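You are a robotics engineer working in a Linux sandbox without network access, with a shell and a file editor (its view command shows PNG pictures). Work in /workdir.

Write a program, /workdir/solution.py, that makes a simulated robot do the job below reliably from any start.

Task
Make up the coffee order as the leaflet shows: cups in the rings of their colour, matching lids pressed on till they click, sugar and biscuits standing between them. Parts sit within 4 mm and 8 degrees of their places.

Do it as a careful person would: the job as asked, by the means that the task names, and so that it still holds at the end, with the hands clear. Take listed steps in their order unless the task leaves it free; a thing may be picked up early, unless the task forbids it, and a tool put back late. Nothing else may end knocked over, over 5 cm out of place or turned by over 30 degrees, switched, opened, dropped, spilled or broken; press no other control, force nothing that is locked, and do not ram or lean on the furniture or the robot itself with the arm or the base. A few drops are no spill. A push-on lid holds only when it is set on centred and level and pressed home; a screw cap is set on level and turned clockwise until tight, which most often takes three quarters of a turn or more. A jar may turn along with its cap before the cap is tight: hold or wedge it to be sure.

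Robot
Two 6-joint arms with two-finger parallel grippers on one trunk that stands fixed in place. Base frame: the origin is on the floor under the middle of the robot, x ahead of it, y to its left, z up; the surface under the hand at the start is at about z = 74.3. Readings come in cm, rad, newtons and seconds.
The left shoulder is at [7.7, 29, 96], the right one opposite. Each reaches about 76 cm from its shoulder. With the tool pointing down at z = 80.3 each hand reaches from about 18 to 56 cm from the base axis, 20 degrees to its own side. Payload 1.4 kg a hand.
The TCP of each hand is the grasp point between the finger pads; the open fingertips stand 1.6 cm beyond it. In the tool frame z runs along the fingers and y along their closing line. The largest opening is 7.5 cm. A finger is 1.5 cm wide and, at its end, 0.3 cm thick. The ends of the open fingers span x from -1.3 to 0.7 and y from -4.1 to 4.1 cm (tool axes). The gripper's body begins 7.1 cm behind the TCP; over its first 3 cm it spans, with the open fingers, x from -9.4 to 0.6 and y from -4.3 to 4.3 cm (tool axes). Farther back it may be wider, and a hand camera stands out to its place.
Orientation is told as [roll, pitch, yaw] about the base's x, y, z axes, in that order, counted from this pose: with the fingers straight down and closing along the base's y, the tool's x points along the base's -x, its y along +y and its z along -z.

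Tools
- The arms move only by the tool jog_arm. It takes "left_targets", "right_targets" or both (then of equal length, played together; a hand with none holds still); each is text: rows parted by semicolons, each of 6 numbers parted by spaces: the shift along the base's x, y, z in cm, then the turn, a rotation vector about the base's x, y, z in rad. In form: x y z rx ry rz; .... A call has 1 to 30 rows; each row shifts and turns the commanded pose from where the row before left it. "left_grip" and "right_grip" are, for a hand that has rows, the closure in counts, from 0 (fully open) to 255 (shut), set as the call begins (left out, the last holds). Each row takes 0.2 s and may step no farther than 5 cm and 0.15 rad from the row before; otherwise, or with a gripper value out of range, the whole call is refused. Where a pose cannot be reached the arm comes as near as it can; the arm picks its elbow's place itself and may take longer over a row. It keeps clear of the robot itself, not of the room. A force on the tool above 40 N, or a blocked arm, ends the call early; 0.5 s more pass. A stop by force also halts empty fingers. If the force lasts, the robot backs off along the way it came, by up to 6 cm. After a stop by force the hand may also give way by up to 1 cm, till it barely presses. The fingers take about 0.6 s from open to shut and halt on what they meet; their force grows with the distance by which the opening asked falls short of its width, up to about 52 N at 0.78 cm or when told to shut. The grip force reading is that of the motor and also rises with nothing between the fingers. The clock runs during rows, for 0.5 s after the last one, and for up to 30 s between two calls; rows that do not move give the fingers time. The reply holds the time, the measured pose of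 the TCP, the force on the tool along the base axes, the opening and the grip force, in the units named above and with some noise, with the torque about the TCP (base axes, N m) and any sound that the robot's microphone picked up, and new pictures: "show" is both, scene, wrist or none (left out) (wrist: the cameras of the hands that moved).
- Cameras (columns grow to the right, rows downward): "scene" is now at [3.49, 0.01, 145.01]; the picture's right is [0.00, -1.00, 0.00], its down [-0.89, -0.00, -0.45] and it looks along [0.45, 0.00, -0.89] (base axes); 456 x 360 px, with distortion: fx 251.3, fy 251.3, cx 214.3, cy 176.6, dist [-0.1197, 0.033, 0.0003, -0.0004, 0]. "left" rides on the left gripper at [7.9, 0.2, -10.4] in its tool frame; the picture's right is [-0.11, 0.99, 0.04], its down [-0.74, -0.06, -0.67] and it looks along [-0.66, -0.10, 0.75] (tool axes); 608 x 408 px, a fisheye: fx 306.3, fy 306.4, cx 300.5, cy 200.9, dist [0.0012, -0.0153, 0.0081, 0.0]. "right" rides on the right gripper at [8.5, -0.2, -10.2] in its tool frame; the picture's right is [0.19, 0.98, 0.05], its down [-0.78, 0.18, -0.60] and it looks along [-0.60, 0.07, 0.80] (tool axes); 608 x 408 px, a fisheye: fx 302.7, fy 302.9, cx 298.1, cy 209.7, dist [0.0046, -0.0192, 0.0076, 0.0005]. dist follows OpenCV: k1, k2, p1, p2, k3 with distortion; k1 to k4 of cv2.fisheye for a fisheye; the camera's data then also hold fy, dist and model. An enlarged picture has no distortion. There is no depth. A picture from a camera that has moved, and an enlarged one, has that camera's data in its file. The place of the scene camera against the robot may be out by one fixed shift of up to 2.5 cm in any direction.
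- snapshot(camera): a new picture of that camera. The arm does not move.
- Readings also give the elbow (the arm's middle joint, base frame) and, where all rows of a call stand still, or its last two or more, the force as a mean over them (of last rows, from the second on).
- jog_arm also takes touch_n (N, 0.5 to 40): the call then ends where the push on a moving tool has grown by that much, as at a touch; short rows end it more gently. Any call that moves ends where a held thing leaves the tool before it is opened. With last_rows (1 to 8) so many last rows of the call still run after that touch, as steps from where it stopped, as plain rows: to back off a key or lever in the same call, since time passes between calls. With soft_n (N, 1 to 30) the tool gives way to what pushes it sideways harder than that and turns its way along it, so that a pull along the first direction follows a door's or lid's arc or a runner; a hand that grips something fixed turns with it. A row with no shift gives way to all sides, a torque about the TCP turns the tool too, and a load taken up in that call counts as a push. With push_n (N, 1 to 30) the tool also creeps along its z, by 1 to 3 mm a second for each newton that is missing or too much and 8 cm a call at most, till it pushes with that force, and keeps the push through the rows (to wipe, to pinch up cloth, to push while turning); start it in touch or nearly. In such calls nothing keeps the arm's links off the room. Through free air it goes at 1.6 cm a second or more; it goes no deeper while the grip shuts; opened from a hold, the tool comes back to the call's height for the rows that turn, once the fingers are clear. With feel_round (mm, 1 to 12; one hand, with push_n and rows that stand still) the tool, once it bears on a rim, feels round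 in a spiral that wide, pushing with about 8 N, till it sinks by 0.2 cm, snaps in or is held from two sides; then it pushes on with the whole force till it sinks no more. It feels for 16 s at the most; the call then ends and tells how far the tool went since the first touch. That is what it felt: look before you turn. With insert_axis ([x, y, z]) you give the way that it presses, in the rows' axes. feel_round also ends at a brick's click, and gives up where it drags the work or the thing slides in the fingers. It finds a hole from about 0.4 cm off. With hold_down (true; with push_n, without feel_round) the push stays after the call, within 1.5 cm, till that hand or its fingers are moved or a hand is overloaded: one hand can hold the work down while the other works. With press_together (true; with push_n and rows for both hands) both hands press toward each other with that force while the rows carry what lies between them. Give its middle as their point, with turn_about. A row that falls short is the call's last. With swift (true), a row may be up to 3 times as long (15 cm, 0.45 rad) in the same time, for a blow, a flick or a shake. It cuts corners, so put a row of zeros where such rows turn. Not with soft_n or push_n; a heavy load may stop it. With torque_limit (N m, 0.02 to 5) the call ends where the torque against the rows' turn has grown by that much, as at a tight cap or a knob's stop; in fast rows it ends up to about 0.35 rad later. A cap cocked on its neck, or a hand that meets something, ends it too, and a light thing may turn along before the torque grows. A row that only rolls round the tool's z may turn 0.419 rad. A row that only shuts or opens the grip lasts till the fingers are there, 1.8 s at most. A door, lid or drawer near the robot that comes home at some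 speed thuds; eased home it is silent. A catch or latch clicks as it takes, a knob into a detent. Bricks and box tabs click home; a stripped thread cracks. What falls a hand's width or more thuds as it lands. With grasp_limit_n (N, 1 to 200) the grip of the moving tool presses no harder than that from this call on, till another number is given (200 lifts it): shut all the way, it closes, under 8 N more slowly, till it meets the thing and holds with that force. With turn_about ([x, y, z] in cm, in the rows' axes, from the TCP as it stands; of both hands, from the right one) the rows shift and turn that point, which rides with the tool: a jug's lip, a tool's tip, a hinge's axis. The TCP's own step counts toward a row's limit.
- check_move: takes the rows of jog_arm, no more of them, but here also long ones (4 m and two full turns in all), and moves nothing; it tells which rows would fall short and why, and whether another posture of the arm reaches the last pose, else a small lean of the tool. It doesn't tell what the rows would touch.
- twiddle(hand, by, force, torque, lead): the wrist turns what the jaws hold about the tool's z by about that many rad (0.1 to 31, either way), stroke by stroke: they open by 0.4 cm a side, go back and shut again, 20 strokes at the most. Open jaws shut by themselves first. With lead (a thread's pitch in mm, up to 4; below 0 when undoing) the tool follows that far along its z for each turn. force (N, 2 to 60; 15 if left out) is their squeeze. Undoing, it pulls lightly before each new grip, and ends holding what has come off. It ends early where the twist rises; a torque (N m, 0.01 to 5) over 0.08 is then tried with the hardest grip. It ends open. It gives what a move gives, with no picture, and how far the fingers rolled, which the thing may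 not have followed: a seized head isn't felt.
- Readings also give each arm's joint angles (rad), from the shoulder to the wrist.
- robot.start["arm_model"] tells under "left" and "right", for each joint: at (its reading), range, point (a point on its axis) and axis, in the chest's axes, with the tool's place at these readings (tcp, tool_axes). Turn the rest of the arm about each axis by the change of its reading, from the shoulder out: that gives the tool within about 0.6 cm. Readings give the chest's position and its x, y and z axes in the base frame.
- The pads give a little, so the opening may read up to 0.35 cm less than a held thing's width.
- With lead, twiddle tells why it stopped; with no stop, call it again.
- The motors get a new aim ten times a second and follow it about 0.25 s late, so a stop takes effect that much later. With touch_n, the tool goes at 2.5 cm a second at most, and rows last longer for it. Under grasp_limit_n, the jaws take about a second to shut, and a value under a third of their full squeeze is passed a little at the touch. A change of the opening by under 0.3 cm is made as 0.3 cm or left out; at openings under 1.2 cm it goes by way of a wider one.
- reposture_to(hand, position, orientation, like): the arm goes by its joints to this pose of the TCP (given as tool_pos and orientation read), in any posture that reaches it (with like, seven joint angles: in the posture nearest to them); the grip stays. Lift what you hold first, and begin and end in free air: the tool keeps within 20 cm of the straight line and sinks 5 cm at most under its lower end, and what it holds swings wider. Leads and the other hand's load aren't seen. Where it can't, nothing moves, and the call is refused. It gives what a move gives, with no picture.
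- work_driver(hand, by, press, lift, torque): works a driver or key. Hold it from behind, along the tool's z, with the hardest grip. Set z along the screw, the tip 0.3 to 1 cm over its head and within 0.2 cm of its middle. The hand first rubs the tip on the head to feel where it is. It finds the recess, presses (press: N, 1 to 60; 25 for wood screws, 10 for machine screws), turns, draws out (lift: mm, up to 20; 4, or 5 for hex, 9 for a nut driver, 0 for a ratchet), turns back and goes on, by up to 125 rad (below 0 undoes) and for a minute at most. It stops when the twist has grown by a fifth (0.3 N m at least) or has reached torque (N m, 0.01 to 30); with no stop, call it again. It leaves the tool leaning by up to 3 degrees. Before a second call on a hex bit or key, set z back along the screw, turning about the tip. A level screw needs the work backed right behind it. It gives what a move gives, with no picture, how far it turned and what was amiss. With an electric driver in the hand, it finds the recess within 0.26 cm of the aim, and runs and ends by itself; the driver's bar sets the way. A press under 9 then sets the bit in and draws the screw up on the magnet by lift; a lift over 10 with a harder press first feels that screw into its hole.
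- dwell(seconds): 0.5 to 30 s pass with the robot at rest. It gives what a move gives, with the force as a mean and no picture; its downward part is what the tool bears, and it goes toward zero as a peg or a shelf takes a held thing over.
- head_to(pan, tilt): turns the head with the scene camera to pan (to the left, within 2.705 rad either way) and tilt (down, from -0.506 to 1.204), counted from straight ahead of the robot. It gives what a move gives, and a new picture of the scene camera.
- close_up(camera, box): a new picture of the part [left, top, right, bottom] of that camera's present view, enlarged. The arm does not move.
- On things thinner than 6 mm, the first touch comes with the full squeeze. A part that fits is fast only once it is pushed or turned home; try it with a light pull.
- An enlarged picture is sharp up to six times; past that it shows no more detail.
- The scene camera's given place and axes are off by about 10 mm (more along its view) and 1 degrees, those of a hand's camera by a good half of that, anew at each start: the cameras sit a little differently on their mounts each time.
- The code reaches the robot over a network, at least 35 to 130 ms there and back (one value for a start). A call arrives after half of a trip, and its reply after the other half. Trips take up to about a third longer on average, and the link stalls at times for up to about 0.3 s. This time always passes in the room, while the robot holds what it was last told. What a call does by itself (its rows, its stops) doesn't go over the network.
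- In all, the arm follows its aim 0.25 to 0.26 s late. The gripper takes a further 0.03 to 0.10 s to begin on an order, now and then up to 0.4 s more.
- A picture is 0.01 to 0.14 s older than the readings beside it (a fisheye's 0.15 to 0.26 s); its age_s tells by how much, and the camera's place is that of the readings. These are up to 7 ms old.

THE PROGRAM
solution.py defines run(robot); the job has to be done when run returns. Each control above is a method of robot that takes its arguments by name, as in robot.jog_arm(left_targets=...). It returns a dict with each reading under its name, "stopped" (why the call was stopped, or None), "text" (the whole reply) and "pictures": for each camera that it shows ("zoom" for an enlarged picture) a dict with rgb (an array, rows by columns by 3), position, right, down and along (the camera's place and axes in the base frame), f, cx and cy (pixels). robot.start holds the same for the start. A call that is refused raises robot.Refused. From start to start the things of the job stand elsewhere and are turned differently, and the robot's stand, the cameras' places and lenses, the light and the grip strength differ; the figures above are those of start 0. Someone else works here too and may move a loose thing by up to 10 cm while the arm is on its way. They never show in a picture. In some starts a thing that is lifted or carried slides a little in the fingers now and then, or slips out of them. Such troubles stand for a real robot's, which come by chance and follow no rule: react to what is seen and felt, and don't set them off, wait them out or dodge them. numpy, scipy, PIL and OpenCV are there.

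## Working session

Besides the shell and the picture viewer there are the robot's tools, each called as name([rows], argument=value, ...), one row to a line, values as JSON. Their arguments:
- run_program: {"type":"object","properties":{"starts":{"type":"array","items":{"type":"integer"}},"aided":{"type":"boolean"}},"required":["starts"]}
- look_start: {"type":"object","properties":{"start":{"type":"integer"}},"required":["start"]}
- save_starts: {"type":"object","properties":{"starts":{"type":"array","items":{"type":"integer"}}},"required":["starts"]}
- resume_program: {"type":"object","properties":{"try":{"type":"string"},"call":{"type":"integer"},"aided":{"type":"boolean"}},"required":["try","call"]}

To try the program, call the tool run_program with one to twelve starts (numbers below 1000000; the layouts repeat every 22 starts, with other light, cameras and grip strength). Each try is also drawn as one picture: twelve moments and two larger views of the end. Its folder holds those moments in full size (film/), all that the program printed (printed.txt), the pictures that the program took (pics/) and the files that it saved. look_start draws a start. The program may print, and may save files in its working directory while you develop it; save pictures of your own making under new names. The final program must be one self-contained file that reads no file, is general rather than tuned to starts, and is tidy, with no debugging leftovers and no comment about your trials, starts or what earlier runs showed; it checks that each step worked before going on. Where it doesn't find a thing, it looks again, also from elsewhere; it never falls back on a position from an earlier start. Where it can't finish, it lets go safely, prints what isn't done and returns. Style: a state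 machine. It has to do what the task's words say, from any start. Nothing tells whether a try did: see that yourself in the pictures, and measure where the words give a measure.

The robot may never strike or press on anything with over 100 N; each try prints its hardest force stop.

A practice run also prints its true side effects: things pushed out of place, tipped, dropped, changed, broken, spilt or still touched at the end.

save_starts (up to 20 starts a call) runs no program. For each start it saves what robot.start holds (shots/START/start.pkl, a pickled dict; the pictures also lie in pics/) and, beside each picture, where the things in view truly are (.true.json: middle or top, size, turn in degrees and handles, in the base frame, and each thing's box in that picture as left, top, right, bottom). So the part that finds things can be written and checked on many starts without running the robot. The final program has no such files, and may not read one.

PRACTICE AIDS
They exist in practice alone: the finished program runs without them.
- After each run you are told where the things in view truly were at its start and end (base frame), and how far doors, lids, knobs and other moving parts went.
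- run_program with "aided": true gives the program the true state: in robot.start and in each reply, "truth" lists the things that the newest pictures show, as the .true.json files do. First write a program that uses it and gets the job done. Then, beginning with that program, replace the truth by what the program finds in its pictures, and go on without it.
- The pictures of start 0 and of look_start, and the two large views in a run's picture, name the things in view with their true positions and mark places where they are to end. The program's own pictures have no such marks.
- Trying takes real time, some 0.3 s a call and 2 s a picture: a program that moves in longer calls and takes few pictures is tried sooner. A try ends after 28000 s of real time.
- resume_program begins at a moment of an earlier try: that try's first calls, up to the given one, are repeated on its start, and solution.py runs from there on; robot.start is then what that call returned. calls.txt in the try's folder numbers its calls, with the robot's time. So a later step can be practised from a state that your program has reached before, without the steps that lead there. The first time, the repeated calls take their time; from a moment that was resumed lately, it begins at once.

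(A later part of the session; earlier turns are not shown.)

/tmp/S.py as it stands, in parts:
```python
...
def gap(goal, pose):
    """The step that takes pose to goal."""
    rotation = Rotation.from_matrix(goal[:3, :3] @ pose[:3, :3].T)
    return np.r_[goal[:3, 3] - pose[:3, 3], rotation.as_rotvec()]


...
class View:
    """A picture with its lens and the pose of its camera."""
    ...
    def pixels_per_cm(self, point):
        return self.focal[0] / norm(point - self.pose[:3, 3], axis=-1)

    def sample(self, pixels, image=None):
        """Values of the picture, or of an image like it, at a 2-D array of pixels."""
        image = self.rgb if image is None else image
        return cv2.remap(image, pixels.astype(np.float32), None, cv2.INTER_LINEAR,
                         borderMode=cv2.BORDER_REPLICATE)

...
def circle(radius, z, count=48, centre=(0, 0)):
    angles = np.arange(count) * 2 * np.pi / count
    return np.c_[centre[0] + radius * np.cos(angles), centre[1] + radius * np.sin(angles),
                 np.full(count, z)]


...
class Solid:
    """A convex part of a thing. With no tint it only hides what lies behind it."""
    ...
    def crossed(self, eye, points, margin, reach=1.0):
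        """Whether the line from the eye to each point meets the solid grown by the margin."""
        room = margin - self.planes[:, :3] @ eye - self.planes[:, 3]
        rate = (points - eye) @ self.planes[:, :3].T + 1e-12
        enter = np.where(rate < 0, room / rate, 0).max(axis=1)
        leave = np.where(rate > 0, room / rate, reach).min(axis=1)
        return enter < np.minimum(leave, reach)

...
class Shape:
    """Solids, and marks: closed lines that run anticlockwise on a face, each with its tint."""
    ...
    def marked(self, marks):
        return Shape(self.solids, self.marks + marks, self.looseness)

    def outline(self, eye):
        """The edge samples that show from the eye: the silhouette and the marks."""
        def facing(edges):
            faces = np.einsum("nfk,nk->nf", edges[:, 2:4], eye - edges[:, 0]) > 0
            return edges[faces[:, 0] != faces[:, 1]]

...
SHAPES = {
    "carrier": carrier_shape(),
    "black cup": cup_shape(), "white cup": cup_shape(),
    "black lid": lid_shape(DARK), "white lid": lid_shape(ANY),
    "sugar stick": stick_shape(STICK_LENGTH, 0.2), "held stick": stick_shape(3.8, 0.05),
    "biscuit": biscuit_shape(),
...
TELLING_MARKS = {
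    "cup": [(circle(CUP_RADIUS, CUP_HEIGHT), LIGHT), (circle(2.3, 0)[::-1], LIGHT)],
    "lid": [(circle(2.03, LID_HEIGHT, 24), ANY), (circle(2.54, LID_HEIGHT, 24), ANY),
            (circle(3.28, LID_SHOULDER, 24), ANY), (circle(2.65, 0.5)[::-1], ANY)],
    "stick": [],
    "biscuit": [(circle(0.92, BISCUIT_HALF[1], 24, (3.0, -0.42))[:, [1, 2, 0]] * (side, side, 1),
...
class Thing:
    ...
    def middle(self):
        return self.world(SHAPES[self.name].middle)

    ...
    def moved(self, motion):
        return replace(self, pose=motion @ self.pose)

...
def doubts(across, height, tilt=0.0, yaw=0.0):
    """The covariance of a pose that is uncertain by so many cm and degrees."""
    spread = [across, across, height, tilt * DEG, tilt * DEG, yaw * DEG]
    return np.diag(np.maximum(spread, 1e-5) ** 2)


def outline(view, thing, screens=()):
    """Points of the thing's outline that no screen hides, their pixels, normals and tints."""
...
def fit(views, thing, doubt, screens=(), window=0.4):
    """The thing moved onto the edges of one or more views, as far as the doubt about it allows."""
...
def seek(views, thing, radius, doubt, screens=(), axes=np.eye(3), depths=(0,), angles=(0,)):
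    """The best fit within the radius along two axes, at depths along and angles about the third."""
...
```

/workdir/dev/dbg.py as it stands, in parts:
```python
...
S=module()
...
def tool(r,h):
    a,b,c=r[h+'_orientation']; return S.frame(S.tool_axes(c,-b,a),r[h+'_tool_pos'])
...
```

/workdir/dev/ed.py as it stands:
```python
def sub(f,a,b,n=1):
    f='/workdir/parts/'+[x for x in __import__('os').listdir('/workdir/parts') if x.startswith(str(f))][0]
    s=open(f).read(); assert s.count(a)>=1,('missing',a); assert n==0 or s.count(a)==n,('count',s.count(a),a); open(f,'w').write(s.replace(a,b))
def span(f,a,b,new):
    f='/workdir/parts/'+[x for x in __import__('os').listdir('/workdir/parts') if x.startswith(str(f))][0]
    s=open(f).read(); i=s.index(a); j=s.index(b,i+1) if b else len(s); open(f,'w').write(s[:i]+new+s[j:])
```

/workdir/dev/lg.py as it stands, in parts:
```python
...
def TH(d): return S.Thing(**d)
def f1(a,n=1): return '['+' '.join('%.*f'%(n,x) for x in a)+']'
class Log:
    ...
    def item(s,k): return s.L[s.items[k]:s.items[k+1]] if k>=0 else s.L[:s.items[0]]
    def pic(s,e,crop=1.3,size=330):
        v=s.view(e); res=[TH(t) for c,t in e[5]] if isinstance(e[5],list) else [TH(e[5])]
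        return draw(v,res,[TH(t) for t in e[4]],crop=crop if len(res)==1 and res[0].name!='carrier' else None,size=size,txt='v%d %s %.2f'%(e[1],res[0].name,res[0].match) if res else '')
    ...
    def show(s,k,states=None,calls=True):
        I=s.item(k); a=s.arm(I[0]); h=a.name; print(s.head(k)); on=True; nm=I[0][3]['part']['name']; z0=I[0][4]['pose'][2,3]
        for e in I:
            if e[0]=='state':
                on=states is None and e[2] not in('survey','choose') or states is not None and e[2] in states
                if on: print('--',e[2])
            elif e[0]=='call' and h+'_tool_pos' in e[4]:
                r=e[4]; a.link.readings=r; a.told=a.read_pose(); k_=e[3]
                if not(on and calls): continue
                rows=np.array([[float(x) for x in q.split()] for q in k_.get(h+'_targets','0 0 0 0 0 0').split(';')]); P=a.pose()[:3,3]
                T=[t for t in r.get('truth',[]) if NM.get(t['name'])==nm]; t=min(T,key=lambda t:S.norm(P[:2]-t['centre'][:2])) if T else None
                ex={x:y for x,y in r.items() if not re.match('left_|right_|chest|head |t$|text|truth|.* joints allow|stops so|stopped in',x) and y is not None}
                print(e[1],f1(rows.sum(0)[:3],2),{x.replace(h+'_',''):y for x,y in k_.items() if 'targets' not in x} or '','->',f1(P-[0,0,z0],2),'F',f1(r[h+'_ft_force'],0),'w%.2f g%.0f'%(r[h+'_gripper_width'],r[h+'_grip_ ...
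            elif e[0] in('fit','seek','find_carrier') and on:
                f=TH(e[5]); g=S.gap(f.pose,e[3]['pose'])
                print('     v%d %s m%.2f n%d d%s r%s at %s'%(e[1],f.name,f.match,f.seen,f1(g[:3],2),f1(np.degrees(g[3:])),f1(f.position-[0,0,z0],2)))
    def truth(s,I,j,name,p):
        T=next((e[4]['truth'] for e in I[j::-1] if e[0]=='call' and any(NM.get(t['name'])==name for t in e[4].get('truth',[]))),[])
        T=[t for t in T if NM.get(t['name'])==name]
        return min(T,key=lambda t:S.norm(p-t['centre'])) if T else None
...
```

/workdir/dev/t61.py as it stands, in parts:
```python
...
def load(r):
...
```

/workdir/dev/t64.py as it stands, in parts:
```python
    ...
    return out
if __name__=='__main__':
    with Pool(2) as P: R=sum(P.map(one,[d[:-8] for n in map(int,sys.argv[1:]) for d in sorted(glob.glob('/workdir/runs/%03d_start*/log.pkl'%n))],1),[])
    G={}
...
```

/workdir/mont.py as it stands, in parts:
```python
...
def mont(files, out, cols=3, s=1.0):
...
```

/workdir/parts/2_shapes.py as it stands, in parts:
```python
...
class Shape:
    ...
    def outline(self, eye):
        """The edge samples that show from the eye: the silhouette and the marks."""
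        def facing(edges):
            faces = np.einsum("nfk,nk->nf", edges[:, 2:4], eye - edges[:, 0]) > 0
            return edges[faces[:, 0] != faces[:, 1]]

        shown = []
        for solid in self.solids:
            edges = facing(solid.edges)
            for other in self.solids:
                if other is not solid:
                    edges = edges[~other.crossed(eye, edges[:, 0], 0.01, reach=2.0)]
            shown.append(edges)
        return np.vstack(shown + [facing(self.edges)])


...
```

View /workdir/v/a.png

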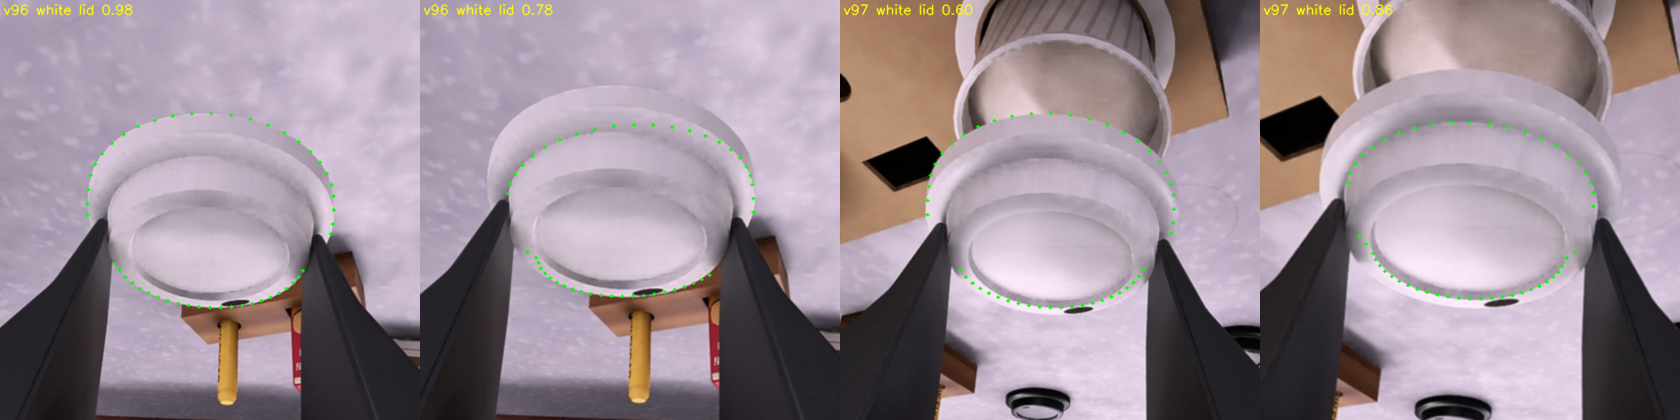

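```bash
cd /workdir/dev; export OMP_NUM_THREADS=1; cat > t65.py <<'EOF'
# dataset of see_held calls
from lg import *
from multiprocessing import Pool
def one(d):
    r=d.split('/')[-1].replace('_start',':'); g=Log(r); out=[]
    for k in range(len(g.items)-1):
        I=g.item(k); seq=[]; h=I[0][3]['arm']; st=None
        for j,e in enumerate(I[:-1]):
            if e[0]=='state': st=e[2]
            if e[0]=='fit' and I[j+1][0]=='seek' and I[j+1][1]==e[1] and st in('grasp','measure'):
                hands=e[4][:6]; mine=hands[3:] if h=='right' else hands[:3]
                nm=I[0][3]['part']['name']; t=g.truth(I,j,nm,TH(e[3]).middle()); T=next(x[4] for x in I[j::-1] if x[0]=='call' and h+'_tool_pos' in x[4])
                seq.append(dict(st=st,views=[(g.V[n][1],p) for n,p in [(e[1],e[2])]+e[7]],v=e[1],prior=e[3],screens=e[4],found=e[5],slid=I[j+1][5],mine=mine,truth=t,told=tool(T,h)))
        if seq: out.append((r,k,seq))
    return out
if __name__=='__main__':
    with Pool(2) as P: R=sum(P.map(one,[d[:-8] for n in (17,18,20,21) for d in sorted(glob.glob('/workdir/runs/%03d_start*/log.pkl'%n))],1),[])
    pickle.dump(R,open('/tmp/held.pkl','wb'))
    print(len(R))
    for r,k,seq in R:
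        s='';bad=False
        for c in seq:
            f,sl=TH(c['found']),TH(c['slid']); T=c['mine'][2]['pose']; use=sl.match>f.match+.08 and sl.seen>f.seen; x=sl if use else f
            d=T[:3,:3].T@(x.middle()-TH(c['prior']).middle()); bad|=use or f.match<.7 
            s+=' | v%d %.2f/%.2f%s %s t%s'%(c['v'],f.match,sl.match,'*'*int(use),f1(d),c['truth'] and c['truth'].get('tilt'))
        if bad: print(r,k,seq[0]['prior']['name'],s[:200])
EOF
python3 t65.py
```

```text
502
017:88 0 black cup  | v28 0.94/0.94 [-0.2 -0.0 -0.2] t0 | v29 0.84/0.96* [-0.1 -0.0 -0.1] t2
017:89 3 black cup  | v63 0.81/0.96* [-0.2 -0.0 0.1] t1 | v64 0.85/0.98* [-0.2 -0.0 -0.2] t1
017:89 11 biscuit  | v206 0.74/0.85* [-0.3 0.0 -0.3] t0 | v209 0.64/0.82* [-0.2 0.0 -0.5] t0
017:89 12 biscuit  | v228 0.78/0.95* [-0.2 0.0 -0.3] t0 | v231 0.79/0.81 [-0.1 -0.0 -0.4] t1
017:90 3 black cup  | v75 0.65/0.96* [0.0 -0.0 0.2] t1 | v76 0.80/0.93* [0.1 -0.1 0.1] t3
017:90 4 white lid  | v90 0.94/0.76 [0.3 -0.0 0.0] t1 | v91 0.28/0.63* [1.7 -0.2 2.8] t180
017:90 11 biscuit  | v343 0.85/0.85 [0.0 -0.0 0.0] t0 | v346 0.71/0.71 [0.2 0.0 -0.2] t0 | v358 0.25/0.28 [0.1 -0.0 -0.3] t54 | v367 0.26/0.24 [-0.1 -0.0 -0.3] t60
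017:90 12 biscuit  | v385 0.92/0.69 [-0.1 0.0 -0.2] t0 | v388 0.74/0.74 [-0.0 0.0 -0.3] t1 | v400 0.22/0.32* [-0.0 -0.0 -2.1] t43 | v409 0.28/0.37* [0.1 -0.0 -1.8] t46
017:91 7 white lid  | v138 0.96/0.98 [-0.1 0.0 0.1] t1 | v139 0.71/0.80* [-0.1 0.0 0.3] t1
017:91 8 held stick  | v151 0.82/0.95* [0.1 0.1 -0.5] tNone | v154 1.00/1.00 [-0.0 0.1 -0.7] tNone
017:91 10 biscuit  | v211 0.70/0.96* [-0.5 0.0 -0.3] t0 | v214 0.44/0.70* [-0.4 0.0 -0.4] t1
017:92 1 white cup  | v43 0.59/0.99* [-0.3 0.0 -0.6] t1 | v44 0.59/0.99* [-0.3 0.0 -0.6] t1
017:92 11 held stick  | v187 0.93/0.95 [0.4 0.1 -0.1] tNone | v190 0.54/0.95* [0.3 0.1 -0.3] tNone
017:92 12 biscuit  | v217 0.67/0.74 [-0.2 0.0 -0.2] t0 | v220 0.71/0.76 [-0.0 0.1 -0.1] t1
017:92 13 biscuit  | v239 0.82/0.70 [-0.2 0.0 -0.1] t1 | v242 0.68/0.67 [0.0 -0.0 -0.4] t0
017:93 1 white cup  | v43 0.68/0.98* [-0.5 0.0 -0.5] t0 | v44 0.57/0.95* [-0.5 0.0 -0.3] t1
017:93 11 biscuit  | v242 0.93/0.93 [0.1 0.0 0.2] t1 | v245 0.64/0.69 [0.2 0.0 0.1] t2
017:93 12 biscuit  | v270 0.91/0.91 [0.1 0.0 0.3] t3 | v273 0.67/0.79* [0.2 -0.0 0.1] t4
017:94 11 biscuit  | v219 0.81/0.96* [-0.1 0.0 -0.1] t0 | v222 0.79/0.80 [0.0 0.0 -0.2] t0
017:94 12 biscuit  | v247 0.75/0.72 [-0.6 0.0 0.5] t0 | v250 0.69/0.70 [-0.2 -0.0 -0.2] t1
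017:95 6 black cup  | v79 0.60/0.91* [-0.6 0.0 -0.3] t1 | v80 0.64/0.99* [-0.5 0.1 -0.5] t1
017:95 12 held stick  | v169 0.95/0.97 [0.3 0.1 0.1] tNone | v172 0.71/0.98* [0.3 0.1 0.9] tNone
017:95 14 biscuit  | v234 0.79/0.56 [-0.2 0.0 -0.1] t0 | v237 0.69/0.69 [-0.2 0.0 -0.1] t1
017:95 15 biscuit  | v256 0.68/0.93* [-0.3 -0.0 -0.1] t1 | v259 0.67/0.67 [-0.2 -0.0 -0.3] t1
017:96 5 white lid  | v104 0.64/0.80* [-0.3 0.1 0.2] t0 | v105 0.96/0.96 [0.0 0.0 0.0] t1
017:96 7 black lid  | v130 1.00/1.00 [0.1 0.0 -0.0] t0 | v131 0.70/0.79* [0.1 0.0 -0.1] t0
017:96 10 biscuit  | v249 0.64/0.66 [-0.1 0.0 0.1] t0 | v252 0.64/0.78* [-0.1 0.0 -0.6] t1
017:96 11 biscuit  | v271 0.75/0.75 [-0.1 0.1 -0.1] t0 | v274 0.65/0.65 [-0.0 0.0 -0.2] t1
017:97 1 white cup  | v43 0.66/0.97* [-0.2 0.0 -0.5] t1 | v44 0.69/0.97* [-0.2 0.0 -0.5] t1
017:97 11 biscuit  | v259 0.66/0.95* [-0.4 -0.0 -0.3] t0 | v262 0.45/0.78* [-0.3 -0.0 -0.4] t1
018:110 12 biscuit  | v230 0.68/0.70 [-0.2 0.0 0.1] t0 | v233 0.54/0.73* [-0.3 -0.0 -0.4] t1
018:111 1 white cup  | v42 0.73/0.96* [-0.1 -0.0 -0.2] t1 | v43 0.96/0.99 [-0.1 -0.0 -0.2] t2
018:111 5 white lid  | v102 0.96/0.96 [0.2 0.0 -0.0] t0 | v103 0.62/0.96* [0.3 0.0 0.2] t1
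018:111 10 biscuit  | v232 0.75/0.68 [-0.3 0.0 -0.1] t0 | v235 0.61/0.84* [-0.3 0.0 -0.5] t1
018:111 11 biscuit  | v254 0.90/0.96 [0.0 0.0 0.7] t1 | v257 0.58/0.75* [0.3 0.0 0.4] t2
018:112 3 black cup  | v63 0.83/0.91* [-0.3 -0.0 0.1] t1 | v64 0.85/0.97* [-0.3 -0.0 -0.2] t1
018:112 5 black cup  | v83 0.90/0.99* [-0.2 -0.0 0.1] t1 | v84 0.85/0.93 [-0.1 -0.0 0.1] t1
018:112 12 held stick  | v232 0.91/1.00* [0.5 0.0 -0.3] tNone | v235 0.95/0.95 [0.1 0.1 -0.3] tNone | v255 0.85/0.85 [0.0 0.2 -0.6] tNone | v271 0.84/0.83 [0.0 0.2 -0.6] tNone
018:112 13 biscuit  | v297 0.64/0.64 [-0.1 0.0 0.1] t0 | v300 0.53/0.64* [-0.1 0.1 -0.4] t1
018:113 0 white cup  | v27 0.95/0.97 [-0.2 -0.0 -0.5] t0 | v28 0.63/0.94* [-0.2 -0.0 -0.3] t1
018:113 7 white lid  | v134 0.90/0.67 [0.2 -0.0 0.0] t1 | v135 0.69/0.71 [0.0 -0.1 0.6] t1
018:113 10 biscuit  | v213 0.68/0.96* [-0.4 -0.0 -0.5] t0 | v216 0.47/0.67* [-0.3 -0.0 -0.6] t1
018:115 0 white cup  | v27 0.97/0.98 [-0.3 0.0 -0.4] t0 | v28 0.80/0.97* [-0.3 0.0 -0.4] t1
018:115 9 held stick  | v154 1.00/0.95 [0.1 0.1 -0.2] tNone | v157 0.46/1.00* [0.2 0.0 -0.6] tNone | v175 0.49/1.00* [0.2 0.0 -0.6] tNone
018:115 11 biscuit  | v246 0.94/0.94 [-0.1 0.0 -0.2] t1 | v249 0.69/0.73 [0.0 -0.0 -0.4] t0
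018:115 12 biscuit  | v274 0.64/0.96* [-0.4 0.0 -0.3] t0 | v277 0.69/0.85* [-0.3 0.0 -0.4] t1
018:116 3 black cup  | v62 0.84/1.00* [-0.2 -0.0 -0.2] t1 | v63 0.78/0.75 [-0.3 -0.0 0.1] t0
018:116 13 biscuit  | v260 0.68/0.78* [0.1 0.0 0.4] t0 | v263 0.71/0.76 [0.0 0.0 -0.2] t1
018:117 2 black cup  | v60 0.81/0.91* [-0.1 -0.0 0.1] t1 | v61 0.96/0.99 [-0.1 -0.0 -0.1] t0
018:117 3 black cup  | v76 0.61/0.84* [-0.5 0.1 -0.3] t2 | v77 0.67/1.00* [-0.4 0.1 -0.5] t1
018:118 1 black cup  | v44 0.79/0.96* [-0.1 0.0 -0.1] t1 | v45 0.94/0.99 [-0.0 0.0 -0.1] t1
018:118 6 black lid  | v122 0.89/0.91 [0.2 0.0 0.0] t1 | v123 0.92/0.92 [0.2 0.0 0.0] t1 | v128 0.40/0.79* [0.2 0.0 -0.0] t7
018:118 11 biscuit  | v235 0.61/0.60 [-0.1 0.0 -0.0] t0 | v238 0.67/0.76* [-0.0 0.0 -0.5] t1
018:118 12 biscuit  | v257 0.68/0.72 [-0.1 0.0 0.2] t0 | v260 0.51/0.69* [-0.1 -0.0 -0.4] t0
018:119 1 white cup  | v43 0.91/0.94 [-0.2 -0.0 -0.4] t0 | v44 0.85/0.99* [-0.2 -0.0 -0.3] t1
018:119 2 black cup  | v59 0.91/0.93 [-0.1 0.0 -0.1] t0 | v60 0.84/0.93* [-0.1 0.0 0.2] t1
018:119 10 biscuit  | v203 0.90/0.90 [-0.2 0.0 -0.2] t0 | v206 0.70/0.71 [-0.1 0.0 -0.3] t0
018:119 11 biscuit  | v225 0.71/0.93* [-0.3 0.0 -0.3] t0 | v228 0.55/0.72* [-0.2 0.0 -0.4] t1
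018:5 2 black cup  | v59 0.84/0.93* [-0.1 -0.0 0.1] t1 | v60 0.94/0.93 [-0.1 -0.0 0.1] t0
018:5 8 held stick  | v150 0.84/0.98* [-0.0 0.1 -1.0] tNone | v153 0.93/0.94 [-0.2 0.1 -0.7] tNone | v175 0.92/0.92 [-0.2 0.1 -0.7] tNone
018:5 10 biscuit  | v271 0.59/0.93* [-0.2 0.0 -0.3] t0 | v274 0.81/0.82 [-0.1 0.0 -0.4] t1
018:5 11 biscuit  | v293 0.68/0.94* [-0.3 -0.0 -0.4] t1 | v296 0.57/0.82* [-0.2 0.0 -0.5] t1
018:8 4 white lid  | v92 0.33/0.77* [-0.6 0.1 -1.9] t2 | v93 0.22/0.53* [2.2 0.1 3.1] t28
018:8 18 biscuit  | v369 0.78/0.64 [-0.1 -0.0 0.2] t0 | v372 0.52/0.67* [-0.1 -0.0 -0.5] t1
018:8 19 biscuit  | v391 0.71/0.84* [-0.2 0.0 -0.2] t0 | v394 0.67/0.67 [-0.1 0.0 -0.4] t1
020:154 15 held stick  | v239 0.00/0.00 [0.0 0.0 0.0] tNone | v240 0.00/0.00 [0.0 0.0 0.0] tNone
020:154 19 biscuit  | v372 0.63/0.59 [-0.1 -0.0 0.1] t1 | v375 0.69/0.69 [-0.2 -0.0 -0.3] t0
020:155 2 white cup  | v60 0.51/0.91* [-0.3 -0.0 -0.4] t1 | v61 0.51/1.00* [-0.3 -0.0 -0.4] t1
020:155 9 black lid  | v157 0.75/0.75 [0.1 -0.0 -0.0] t0 | v158 0.85/0.94* [0.1 -0.0 -0.0] t0
020:156 1 white cup  | v44 0.96/0.94 [-0.2 0.0 -0.2] t1 | v45 0.61/0.97* [-0.1 -0.0 -0.2] t6
020:156 3 black cup  | v76 0.85/0.99* [-0.2 -0.0 0.1] t1 | v77 0.96/0.96 [-0.1 -0.0 -0.2] t1
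020:156 8 black lid  | v156 0.68/0.78* [0.1 -0.0 0.2] t28 | v157 1.00/1.00 [0.1 0.0 -0.0] t3
020:156 14 biscuit  | v268 0.64/0.95* [-0.4 0.0 -0.2] t0
020:156 15 biscuit  | v281 0.75/0.83* [-0.1 0.1 0.4] t89 | v282 0.68/0.74 [-0.0 0.2 0.1] t90
020:157 0 black cup  | v28 0.87/0.94 [-0.2 -0.0 -0.1] t1 | v29 0.81/1.00* [-0.1 0.0 -0.3] t1
020:157 4 white cup  | v89 0.45/0.57* [-0.6 -0.0 -0.5] t41 | v90 0.33/0.51* [0.1 0.0 2.3] t42
020:157 12 white lid  | v193 0.90/0.62 [-0.0 -0.0 -0.1] t1 | v194 0.73/0.82* [-1.8 -0.0 2.2] t1 | v199 0.55/0.81* [-0.3 -0.0 0.2] t34
020:157 16 biscuit  | v285 0.59/0.96* [-0.2 -0.0 -0.3] t0
020:158 1 white cup  | v46 0.38/0.66* [-3.7 -0.1 3.2] t0
020:158 25 biscuit  | v395 0.75/0.77 [-0.1 0.0 -0.1] t0 | v398 0.72/0.81* [-0.2 0.0 -0.5] t1
020:158 26 biscuit  | v417 0.74/0.85 [-0.1 0.0 0.1] t0 | v420 0.49/0.76* [-0.1 0.0 -0.6] t0
020:159 0 white cup  | v27 0.94/0.94 [-0.1 0.0 -0.0] t2 | v28 0.81/0.97* [-0.2 0.0 0.3] t3
020:159 14 held stick  | v236 0.00/0.00 [0.0 0.0 0.0] tNone | v237 0.00/0.00 [0.0 0.0 0.0] tNone
020:159 17 biscuit  | v302 0.57/0.96* [-0.1 0.0 -0.3] t0
020:159 18 biscuit  | v315 0.97/0.97 [-0.2 0.0 -0.2] t0 | v318 0.69/0.70 [0.1 0.0 -0.1] t1
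021:158 1 white cup  | v45 0.80/0.99* [-0.2 0.0 -0.4] t1 | v46 0.94/0.93 [-0.2 0.0 -0.4] t2
021:158 3 black cup  | v77 0.84/0.93* [-0.0 -0.0 0.2] t1 | v78 0.96/0.94 [-0.0 -0.0 -0.1] t1
021:158 7 black lid  | v132 1.00/1.00 [0.0 -0.0 -0.0] t0 | v133 0.85/0.94* [0.0 -0.0 -0.0] t1
021:158 8 held stick  | v145 1.00/1.00 [0.1 0.0 0.0] tNone | v148 0.99/0.99 [0.2 0.0 -0.5] tNone | v164 0.63/0.99* [0.2 0.0 -0.5] tNone | v180 0.73/1.00* [0.3 0.0 -0.5] tNone
021:158 10 biscuit  | v236 0.75/0.74 [-0.1 -0.0 0.1] t0 | v239 0.67/0.79* [-0.1 0.0 -0.3] t1
021:158 11 biscuit  | v258 0.69/0.90* [0.1 0.0 0.7] t0 | v261 0.52/0.64* [0.3 -0.0 0.5] t1
021:160 4 white cup  | v80 0.57/0.64 [-0.2 0.1 0.1] t1 | v81 0.99/0.97 [0.0 0.0 -0.1] t1
021:160 11 biscuit  | v256 0.66/0.96* [-0.1 0.0 -0.2] t1 | v259 0.80/0.81 [-0.0 0.0 -0.3] t1
021:160 12 biscuit  | v296 0.93/0.49 [-0.1 -0.0 -0.1] t0 | v299 0.61/0.73* [0.1 -0.0 -0.3] t1
021:161 20 biscuit  | v329 0.92/0.92 [-0.1 0.0 -0.2] t1 | v332 0.50/0.68* [0.0 0.0 -0.3] t0
021:162 3 black cup  | v77 0.87/0.97* [-0.1 0.0 0.3] t1 | v78 0.96/0.97 [-0.0 0.0 -0.0] t0
021:162 11 biscuit  | v227 0.85/0.49 [-0.1 0.0 0.0] t0 | v230 0.59/0.59 [-0.0 -0.0 -0.1] t1
021:163 1 white cup  | v44 0.91/0.96 [-0.0 -0.0 -0.3] t0 | v45 0.81/0.91* [-0.0 -0.0 -0.2] t0
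021:163 2 black cup  | v64 0.79/0.99* [-0.1 -0.0 -0.1] t1 | v65 0.94/1.00 [-0.1 -0.0 -0.1] t0
021:163 4 white lid  | v96 0.98/0.78 [-0.0 -0.0 -0.1] t0 | v97 0.60/0.86* [-2.0 0.0 2.4] t0 | v106 0.57/0.95* [-0.2 -0.0 -0.0] t38
021:163 9 held stick  | v234 1.00/1.00 [-0.2 -0.0 -0.0] tNone | v237 0.95/0.97 [-0.2 -0.0 -0.5] tNone | v253 0.98/0.97 [-0.2 -0.0 -0.5] tNone | v268 0.97/0.95 [-0.2 -0.1 -0.5] tNone | v286 0.98/0.97 [-0.2 -0.1 -0.7] tNone
021:176 19 biscuit  | v318 0.78/0.53 [-0.2 0.0 -0.1] t1 | v321 0.65/0.66 [-0.1 -0.0 -0.2] t1
021:176 20 biscuit  | v340 0.78/0.72 [-0.2 0.0 -0.1] t0 | v343 0.67/0.66 [-0.2 -0.0 -0.2] t1
021:177 6 white lid  | v128 0.96/1.00 [-0.0 -0.0 0.2] t1 | v129 0.77/0.98* [-0.0 -0.0 0.5] t2
021:177 11 biscuit  | v227 0.69/0.94* [-0.4 -0.0 -0.4] t0 | v230 0.54/0.77* [-0.3 -0.0 -0.6] t1
021:177 12 biscuit  | v255 0.95/0.67 [-0.2 0.0 -0.1] t1 | v258 0.69/0.69 [-0.1 0.0 -0.3] t1
021:178 0 white cup  | v28 0.68/0.93* [-0.3 0.0 -0.3] t1 | v29 0.60/0.97* [-0.2 0.0 -0.5] t1
021:178 3 black cup  | v76 0.90/0.99* [-0.1 -0.0 0.2] t0 | v77 0.93/0.94 [-0.1 -0.0 -0.1] t0
021:178 10 biscuit  | v212 0.74/0.74 [-0.1 -0.0 0.2] t0 | v215 0.61/0.64 [-0.1 0.0 -0.4] t0
021:178 11 biscuit  | v240 0.62/0.64 [0.0 0.0 0.1] t0 | v243 0.52/0.74* [-0.3 0.0 -0.5] t1
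021:8 8 held stick  | v153 1.00/0.95 [0.4 0.1 0.1] tNone | v156 0.81/0.95* [0.3 0.2 0.6] tNone | v178 0.77/0.77 [0.1 0.2 0.3] tNone
021:8 11 biscuit  | v257 0.84/0.72 [0.0 0.1 -0.0] t0 | v260 0.65/0.65 [0.1 0.0 -0.2] t1
021:90 2 black cup  | v60 0.80/0.91* [-0.2 -0.0 0.1] t1 | v61 0.94/0.96 [-0.2 -0.0 -0.1] t1
021:90 4 black cup  | v91 0.94/0.97 [-0.2 -0.0 -0.1] t1 | v92 0.88/0.97* [-0.1 -0.0 -0.3] t0
021:90 11 biscuit  | v246 0.85/0.85 [-0.3 0.0 -0.1] t1 | v249 0.60/0.60 [-0.1 0.0 -0.3] t1
021:90 12 biscuit  | v274 0.69/0.69 [0.1 0.0 0.2] t0 | v277 0.56/0.54 [0.2 0.0 0.2] t0
021:92 2 white cup  | v60 0.75/0.90* [-0.2 0.0 -0.2] t1 | v61 0.90/0.96 [-0.2 0.0 -0.0] t1
021:92 7 white lid  | v130 0.96/0.79 [0.1 0.0 -0.0] t1 | v131 0.73/0.98* [0.2 0.0 0.4] t1
021:92 8 white lid  | v151 0.57/0.88* [-0.1 0.1 -0.1] t0 | v152 0.88/0.90 [-0.0 0.0 -0.1] t1
021:92 11 biscuit  | v224 0.70/0.73 [-0.1 -0.0 0.1] t0 | v227 0.57/0.68* [-0.0 0.0 -0.5] t1
021:92 12 biscuit  | v246 0.84/0.69 [-0.1 0.0 -0.2] t1 | v249 0.64/0.65 [0.1 0.0 -0.0] t2
021:95 14 white lid  | v208 0.62/0.71 [-0.1 0.0 0.2] t0 | v209 0.98/0.78 [0.1 -0.0 0.1] t1
021:95 19 biscuit  | v351 0.75/0.69 [-0.1 0.0 -0.2] t0 | v354 0.61/0.67 [-0.2 0.0 -0.2] t0
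021:95 20 biscuit  | v379 0.91/0.91 [-0.1 0.0 -0.1] t1 | v382 0.69/0.69 [-0.0 0.0 -0.2] t0
```

```bash
cd /workdir/dev; export OMP_NUM_THREADS=1; cat > e8.py <<'EOF'
from ed import *
sub(2,'''        shown = []
        for solid in self.solids:
            edges = facing(solid.edges)
''','''        shown, marks = [], facing(self.edges)
        for solid in self.solids:
            marks = marks[~solid.crossed(eye, marks[:, 0], -0.05)]
            edges = facing(solid.edges)
''')
sub(2,'return np.vstack(shown + [facing(self.edges)])','return np.vstack(shown + [marks])')
EOF
python3 e8.py; cat > t66.py <<'EOF'
from lg import *
from multiprocessing import Pool
R=pickle.load(open('/tmp/held.pkl','rb'))
def views(c):
    out=[]
    for p,pose in c['views']:
        if isinstance(p['rgb'],bytes): p=dict(p,rgb=cv2.imdecode(np.frombuffer(p['rgb'],np.uint8),1))
        v=S.View(p); v.pose=pose; out.append(v)
    return out
if __name__=='__main__':
    cases=[]
    for r,k,seq in R:
        c=seq[0]
        if c['prior']['name']=='white lid' and c['found']['match']>.93: cases.append([views(c)[0],S.replace(TH(c['found']),name='x lid'),[TH(t) for t in c['mine']]])
    print(len(cases)); cases=cases[::2]
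    base=S.SHAPES['white lid']
    for rad,z in ((3.28,.58),(2.81,.58),(2.54,1.59),(2.03,1.59)):
        S.SHAPES['x lid']=S.Shape([S.Solid(s.corners) for s in base.solids],[(S.circle(rad,z),S.ANY)]); prof=[]
        for v,t,sc in cases:
            P,px,n,ti=S.outline(v,t,sc); k=v.pixels_per_cm(t.position); o=np.arange(-.3,.31,.04)
            col=v.sample(px[:,None]+n[:,None]*(o*k)[:,None]).mean(2); prof.append(np.diff(col,axis=1))
        p=np.vstack(prof); print(rad,z,len(p)//len(cases),'abs',np.round(abs(p).mean(0),0),'mean',np.round(p.mean(0),0))
EOF
python3 t66.py
```

```text
62
3.28 0.58 24 abs [ 5.  4.  3.  3.  2.  2.  3. 12. 10.  3.  3.  2.  3.  3.  2.] mean [  5.   4.   3.   2.   2.   1.  -2. -10.  -8.  -2.  -1.  -1.  -2.  -2.  -1.]
2.81 0.58 22 abs [3. 3. 3. 7. 7. 7. 7. 5. 5. 5. 5. 4. 4. 3. 3.] mean [-2. -3. -3. -5. -4. -2. -0.  4.  5.  5.  5.  4.  4.  3.  2.]
2.54 1.59 45 abs [ 5.  7.  8.  6.  7.  5. 10. 23. 12.  9.  6.  4.  4.  4.  4.] mean [  1.   4.   4.   2.   3.   2.  -5. -19.  -8.  -2.  -1.  -2.  -2.  -2.  -1.]
2.03 1.59 48 abs [ 3.  4.  6.  8.  5.  3.  3.  7. 17. 11.  6.  5.  8. 12. 10.] mean [-2. -4. -6. -7. -4. -1. -0.  5. 14. -1. -4. -3. -5. -8. -6.]
```

```bash
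cd /workdir/dev; export OMP_NUM_THREADS=1; cat > t67.py <<'EOF'
from t66 import *
C=S.circle
VAR={'plain':[], 'fallen':S.TELLING_MARKS['lid'],
 'top L':[(C(2.54,1.59),S.LIGHT)],
 'top+sh L':[(C(2.54,1.59),S.LIGHT),(C(3.28,.58),S.LIGHT)],
 'top+sh L+rec D':[(C(2.54,1.59),S.LIGHT),(C(3.28,.58),S.LIGHT),(C(2.05,1.59,24),S.DARK)],
 'top+sh A':[(C(2.54,1.59),S.ANY),(C(3.28,.58),S.ANY)]}
def one(a):
    name,var=a; S.SHAPES['x lid']=S.SHAPES[name].marked(VAR[var]); D=[]; M=[]; ids=[]
    for r,k,seq in R:
        if seq[0]['prior']['name']!=name or len(seq)<2 or any((c['truth'] or {}).get('tilt',0)>4 for c in seq[:2]): continue
        ds=[]
        for c in seq[:2]:
            V=views(c); part=S.replace(TH(c['prior']),name='x lid'); sc=[TH(t) for t in c['screens']]; T=c['mine'][2]['pose']
            f=S.fit(V,part,S.doubts(.3,.2,.5,0),sc)
            sl=S.seek(V,part,3.,S.doubts(.3,.3,4,0),sc,axes=T[:3,[2,0,1]],depths=(-.15,0,.15),angles=np.arange(-24,25,4)*S.DEG)
            use=sl.match>f.match+.08 and sl.seen>f.seen; x=sl if use else f
            ds.append(T[:3,:3].T@(x.position-part.position)); M.append((f.match,use))
        D.append(ds); ids.append('%s#%d'%(r,k))
    D=np.array(D); e=S.norm(D[:,0]-D[:,1],axis=1); M=np.array(M); o=np.argsort(-e)
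    return '%s %-15s n%d match med %.2f low %s slid %d | diff med %.2f p90 %.2f worst %s | mean %s sd %s'%(name,var,len(D),np.median(M[:,0]),np.sort(M[:,0])[:3],M[:,1].sum(),np.median(e),np.quantile(e,.9),['%.2f %s'%(e[i],ids[i]) for i in o[:2]],f1(np.median(D[:,1],0),2),f1(D[:,1].std(0),2))
if __name__=='__main__':
    with Pool(2) as P: print('\n'.join(P.map(one,[(n,v) for n in('white lid','black lid') for v in VAR],1)))
EOF
time python3 t67.py
```

```text
white lid plain           n75 match med 0.96 low [0.6  0.6  0.62] slid 7 | diff med 0.01 p90 0.22 worst ['3.05 021:163#4', '0.60 018:113#7'] | mean [0.06 0.01 0.03] sd [0.25 0.02 0.29]
white lid fallen          n75 match med 0.69 low [0.5  0.55 0.55] slid 18 | diff med 0.03 p90 2.88 worst ['3.62 018:113#4', '3.59 021:158#5'] | mean [0.09 0.00 0.00] sd [0.38 0.03 0.26]
white lid top L           n75 match med 0.73 low [0.46 0.54 0.54] slid 13 | diff med 0.02 p90 0.24 worst ['3.52 017:93#4', '3.03 020:157#11'] | mean [0.06 0.00 0.02] sd [0.23 0.03 0.36]
white lid top+sh L        n75 match med 0.71 low [0.33 0.41 0.5 ] slid 7 | diff med 0.02 p90 0.27 worst ['3.50 017:93#4', '2.66 018:113#7'] | mean [0.07 0.00 0.01] sd [0.23 0.03 0.36]
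white lid top+sh L+rec D  n75 match med 0.69 low [0.5  0.53 0.53] slid 5 | diff med 0.02 p90 0.08 worst ['0.46 021:92#7', '0.46 018:119#4'] | mean [0.08 0.00 0.01] sd [0.10 0.02 0.11]
white lid top+sh A        n75 match med 0.77 low [0.41 0.57 0.58] slid 11 | diff med 0.02 p90 0.50 worst ['3.20 021:95#14', '2.97 021:176#15'] | mean [0.07 0.00 0.03] sd [0.22 0.02 0.29]
black lid plain           n76 match med 0.95 low [0.45 0.7  0.75] slid 2 | diff med 0.01 p90 0.10 worst ['0.58 017:92#9', '0.43 020:157#8'] | mean [0.08 -0.00 0.03] sd [0.09 0.01 0.11]
black lid fallen          n76 match med 0.64 low [0.49 0.49 0.49] slid 24 | diff med 0.04 p90 0.09 worst ['0.62 017:92#9', '0.50 021:90#7'] | mean [0.11 0.00 -0.02] sd [0.10 0.01 0.13]
black lid top L           n76 match med 0.55 low [0.36 0.39 0.43] slid 0 | diff med 0.01 p90 0.09 worst ['0.45 017:92#9', '0.34 018:119#7'] | mean [0.08 0.00 0.01] sd [0.09 0.01 0.11]
black lid top+sh L        n76 match med 0.50 low [0.2  0.3  0.35] slid 2 | diff med 0.03 p90 0.15 worst ['0.72 017:91#6', '0.60 017:92#8'] | mean [0.09 0.00 0.01] sd [0.10 0.01 0.12]
black lid top+sh L+rec D  n76 match med 0.47 low [0.19 0.3  0.3 ] slid 2 | diff med 0.03 p90 0.18 worst ['0.80 017:91#6', '0.42 017:92#9'] | mean [0.10 0.00 -0.01] sd [0.10 0.02 0.13]
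black lid top+sh A        n76 match med 0.77 low [0.56 0.59 0.61] slid 4 | diff med 0.02 p90 0.05 worst ['0.51 017:92#9', '0.48 018:110#6'] | mean [0.09 0.00 0.01] sd [0.10 0.01 0.12]
real	7m26.079s
user	12m55.159s
sys	0m43.386s
```

```bash
cd /workdir/dev; export OMP_NUM_THREADS=1; python3 -c "
from lg import *
ims=[]
for r,ids in (('18:8',[92,93]),('17:92',[157,158]),('18:113',[135]),('21:92',[131])):
    g=Log(r)
    if r=='17:92': ids=[e[1] for e in g.item(9) if e[0]=='fit' and 'lid' in e[3]['name']][:2]
    ims+=[g.pic(e,crop=1.7,size=300) for e in g.L if e[0] in('fit','seek') and e[1] in ids]
mont(ims,'/workdir/v/a.png',6)
g=Log('18:8'); g.show(4,states=['grasp','carry'])
"|cut -c1-150
```

```text
#4 call 234 white lid right merit 2.0 lean 20 at [44.7 -33.6] hd -5 -> [43.7 -6.0] hd 33
-- grasp
243 [-0.25 0.04 -1.12]  -> [44.77 -33.69 2.83] F [-0 -0 1] w6.58 g0 T[44.1 -33.7 73.9]0 
244 [-0.00 0.01 -0.43]  -> [44.84 -33.69 2.51] F [-1 0 1] w6.58 g0 T[44.1 -33.7 73.9]0 
245 [-0.00 0.00 -0.15]  -> [44.87 -33.72 2.52] F [-0 0 1] w6.58 g0 T[44.1 -33.7 73.9]0 
246 [-0.00 0.00 -0.15]  -> [44.92 -33.71 2.53] F [-1 -1 2] w6.58 g0 T[44.2 -33.7 73.9]0 
247 [-0.00 0.00 -0.15]  -> [44.93 -33.68 2.53] F [-2 0 4] w6.58 g0 T[44.2 -33.7 73.9]0 
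248 [-0.00 0.00 -0.15]  -> [44.94 -33.68 2.52] F [-3 1 6] w6.58 g0 T[44.2 -33.7 73.9]0 
249 [-0.00 0.00 -0.15]  -> [44.93 -33.72 2.51] F [-3 1 6] w6.58 g0 T[44.2 -33.7 73.9]0 
250 [0.00 0.00 0.00] {'grasp_limit_n': 12, 'grip': 255} -> [45.31 -33.70 2.52] F [-2 1 7] w5.70 g14 T[44.3 -33.7 73.9]0 
251 [0.26 -0.04 2.87]  -> [44.68 -33.66 3.82] F [0 0 -2] w5.70 g14 T[43.5 -33.6 75.2]1 
252 [0.06 -0.06 8.83]  -> [44.77 -33.63 12.60] F [-1 -0 -2] w5.58 g8 T[43.6 -33.7 83.5]2 
     v92 white lid m0.33 n16 d[0.01 0.18 0.07] r[0.0 -0.1 -0.0] at [44.84 -33.47 10.10]
     v92 white lid m0.77 n34 d[-0.34 0.09 2.07] r[-1.1 21.2 -0.6] at [44.48 -33.57 12.10]
-- carry
254 [-0.51 26.95 -0.21]  -> [43.95 -9.18 12.81] F [-1 -2 -1] w2.56 g0 T[43.0 -13.8 75.5]28 {'stopped': 'stopped in row 14 (right hand): the held thing
-- carry
255 [-0.36 3.28 -0.12]  -> [43.53 -5.78 12.94] F [3 1 -1] w0.00 g21 T[43.0 -13.8 75.5]28 
```

View /workdir/v/a.png

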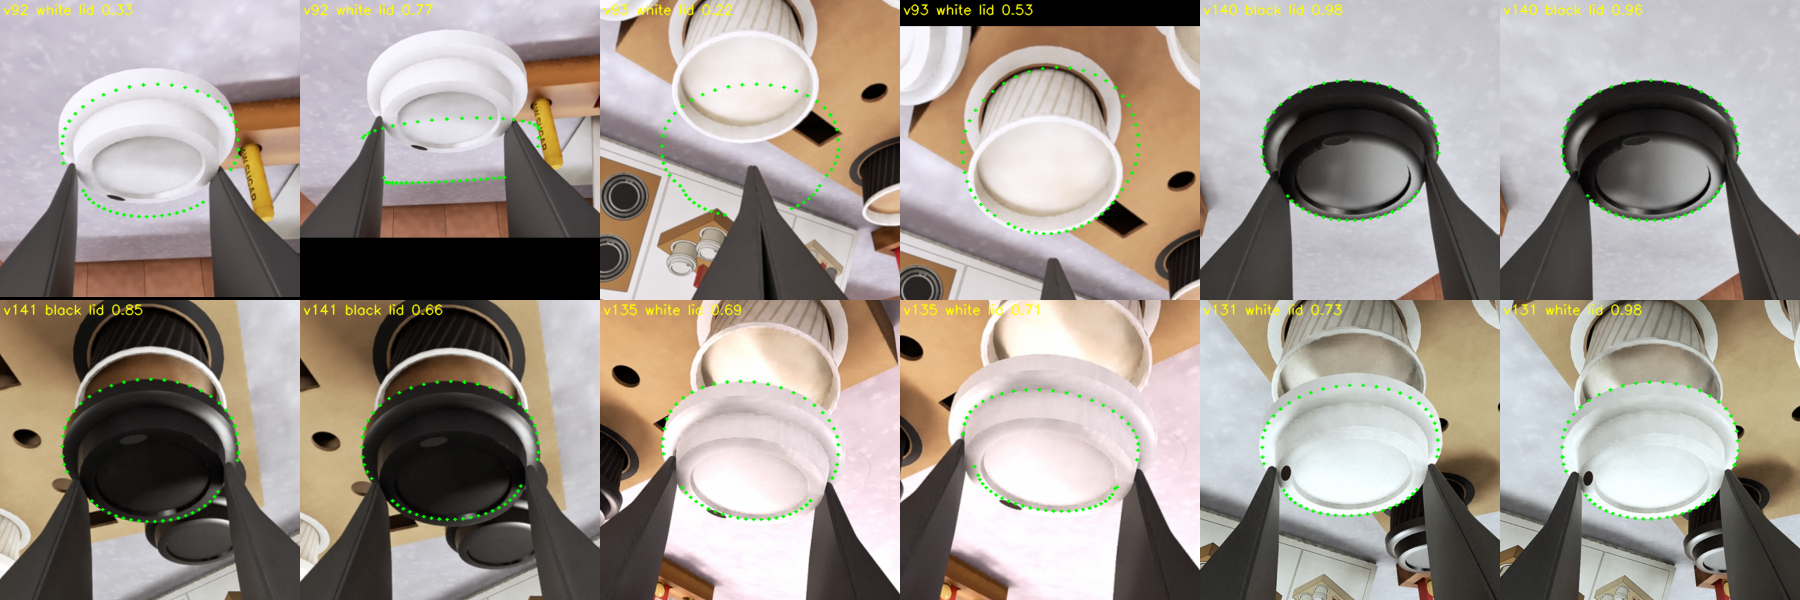

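```bash
cd /workdir/dev; export OMP_NUM_THREADS=1; cat > e9.py <<'EOF'
from ed import *
sub(2,'''        shown, marks = [], facing(self.edges)
        for solid in self.solids:
            marks = marks[~solid.crossed(eye, marks[:, 0], -0.05)]
            edges = facing(solid.edges)
''','''        shown = []
        for solid in self.solids:
            edges = facing(solid.edges)
''')
sub(2,'return np.vstack(shown + [marks])','return np.vstack(shown + [facing(self.edges)])')
EOF
python3 e9.py; cat > t68.py <<'EOF'
from t66 import *
def one(i):
    r,k,seq=R[i]; out=[]; held=None
    for c in seq:
        V=views(c); part=TH(c['prior']); sc=[TH(t) for t in c['screens']]; T=c['mine'][2]['pose']; d=S.doubts(.3,.2,.5,0)
        C=[S.fit(V,part,d,sc), S.fit(V,held.moved(T) if held else part,d,sc,window=.12), S.seek(V,part,.48,d,sc,axes=T[:3,[2,0,1]])]
        C.append(S.seek(V,part,1.2,S.doubts(.3,.3,4,0),sc,axes=T[:3,[2,0,1]],depths=(-.15,0,.15),angles=np.arange(-24,25,4)*S.DEG))
        f=max(C[:2],key=lambda x:x.match); sl=C[3]; use=sl.match>f.match+.08 and sl.seen>f.seen; x=sl if use else f; held=x.moved(S.inv(T))
        rel=lambda x:np.r_[T[:3,:3].T@(x.position-part.position),np.degrees(T[:3,1]@S.gap(x.pose,part.pose)[3:])]
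        out.append((c['v'],[x.match for x in C],[rel(x) for x in C],rel(x),(c['truth'] or {}).get('tilt',0)))
    return r,k,seq[0]['prior']['name'],out
if __name__=='__main__':
    with Pool(2) as P: O=P.map(one,[i for i,x in enumerate(R) if 'lid' in x[2][0]['prior']['name']],4)
    pickle.dump(O,open('/tmp/lids.pkl','wb')); E=[]
    for r,k,n,o in O:
        e=S.norm(o[0][3][:3]-o[1][3][:3]) if len(o)>1 else 0; E.append(e)
        if e>.15 or len(o)>2 or S.norm(o[0][3][:3])>.35 or min(max(x[1]) for x in o)<.75: print(r,k,n,' | '.join('v%d %s %s t%d'%(x[0],f1(x[1],2),f1(x[3]),x[4]) for x in o))
    print(len(E),np.quantile(E,[.5,.9,.95]))
EOF
time python3 t68.py
```

```text
017:88 10 black lid v147 [1.00 1.00 1.00 1.00] [0.1 -0.0 -0.0 -0.0] t0 | v148 [0.94 0.94 0.94 0.94] [0.1 -0.0 0.3 -0.1] t1
017:90 4 white lid v90 [0.94 0.51 0.96 0.94] [0.3 -0.0 0.0 0.2] t1 | v91 [0.28 0.33 0.42 0.45] [0.5 -0.1 0.8 -25.9] t180
017:92 8 black lid v127 [0.94 0.22 0.96 0.96] [0.4 0.0 -0.1 0.0] t1 | v128 [0.96 0.96 0.96 0.96] [0.4 0.0 -0.1 0.1] t0
017:92 9 black lid v140 [0.98 0.98 0.98 0.96] [0.0 0.0 0.1 0.1] t0 | v141 [0.85 0.26 0.85 0.64] [0.0 0.0 0.7 -0.0] t1
018:110 6 black lid v118 [0.94 0.94 0.96 0.94] [-0.0 0.0 0.0 -0.2] t1 | v119 [0.88 0.86 0.88 0.92] [0.0 0.0 0.3 -0.2] t2
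018:110 8 black lid v135 [1.00 1.00 1.00 1.00] [0.1 0.0 0.0 -0.3] t0 | v136 [0.96 0.96 0.96 0.96] [0.2 0.0 0.2 -0.3] t1
018:111 5 white lid v102 [0.96 0.94 0.96 0.96] [0.2 0.0 -0.0 0.2] t0 | v103 [0.62 0.49 1.00 0.96] [0.3 0.0 0.2 -0.7] t1
018:118 6 black lid v122 [0.89 0.89 0.89 0.89] [0.2 0.0 0.0 0.2] t1 | v123 [0.92 0.91 0.92 0.92] [0.2 0.0 0.0 0.2] t1 | v128 [0.40 0.49 0.42 0.79] [0.3 0.0 -0.0 4.7] t7
018:119 4 white lid v91 [0.94 0.98 0.94 0.94] [0.1 0.0 0.0 0.2] t0 | v92 [0.94 0.47 0.94 0.94] [-0.0 0.0 0.5 0.1] t1
018:8 4 white lid v92 [0.33 0.41 0.94 0.96] [0.4 0.0 0.3 1.2] t2 | v93 [0.22 0.24 0.29 0.45] [0.3 -0.1 1.0 20.8] t28
020:156 8 black lid v156 [0.68 0.87 0.71 0.88] [-0.0 -0.0 0.1 0.1] t28 | v157 [1.00 1.00 1.00 1.00] [0.1 0.0 -0.0 -0.2] t3
020:157 12 white lid v193 [0.90 0.90 0.90 0.77] [-0.0 -0.0 -0.1 -0.0] t1 | v194 [0.76 0.92 0.94 0.82] [-0.0 -0.0 -0.1 -0.0] t1 | v199 [0.52 0.47 0.61 0.97] [-0.6 -0.0 0.0 -33.1] t34
020:158 12 black lid v166 [0.86 0.87 0.90 0.91] [0.1 0.0 -0.1 -0.1] t50 | v167 [0.89 0.87 0.87 0.86] [0.3 -0.0 -0.4 0.6] t1
020:158 14 black lid v187 [1.00 1.00 1.00 1.00] [-0.0 0.0 0.0 0.1] t0 | v188 [0.98 0.98 0.98 0.98] [0.1 0.0 0.2 -0.4] t1
020:159 7 white lid v129 [1.00 1.00 1.00 1.00] [0.1 -0.0 -0.1 -0.1] t0 | v130 [1.00 0.45 1.00 1.00] [0.3 0.0 0.1 -0.3] t0
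021:163 4 white lid v96 [0.98 0.98 0.98 0.96] [-0.1 -0.0 -0.1 -0.1] t0 | v97 [0.60 0.96 0.61 0.73] [-0.1 -0.0 -0.1 -0.2] t0 | v106 [0.53 0.43 0.64 0.97] [-0.7 0.0 -0.0 -32.0] t38
021:177 6 white lid v128 [0.94 0.94 0.96 0.98] [-0.0 -0.0 0.2 -0.0] t1 | v129 [0.79 0.94 0.77 0.98] [-0.0 -0.0 0.4 -0.1] t2
021:90 7 black lid v133 [0.98 0.98 0.98 0.98] [0.1 0.0 -0.0 -0.0] t1 | v134 [0.88 0.35 0.88 0.88] [0.3 0.0 0.2 -0.4] t3
021:92 7 white lid v130 [0.98 0.98 0.98 0.73] [0.1 0.0 -0.0 0.3] t1 | v131 [0.73 0.67 0.96 0.98] [0.2 0.0 0.4 -1.7] t1
021:95 14 white lid v208 [0.62 0.94 0.94 0.82] [0.0 -0.0 -0.1 0.1] t0 | v209 [0.98 0.98 0.73 0.88] [0.1 -0.0 0.1 -0.3] t1
172 [0.01 0.08 0.27]
real	0m43.131s
user	1m20.435s
sys	0m1.923s
```

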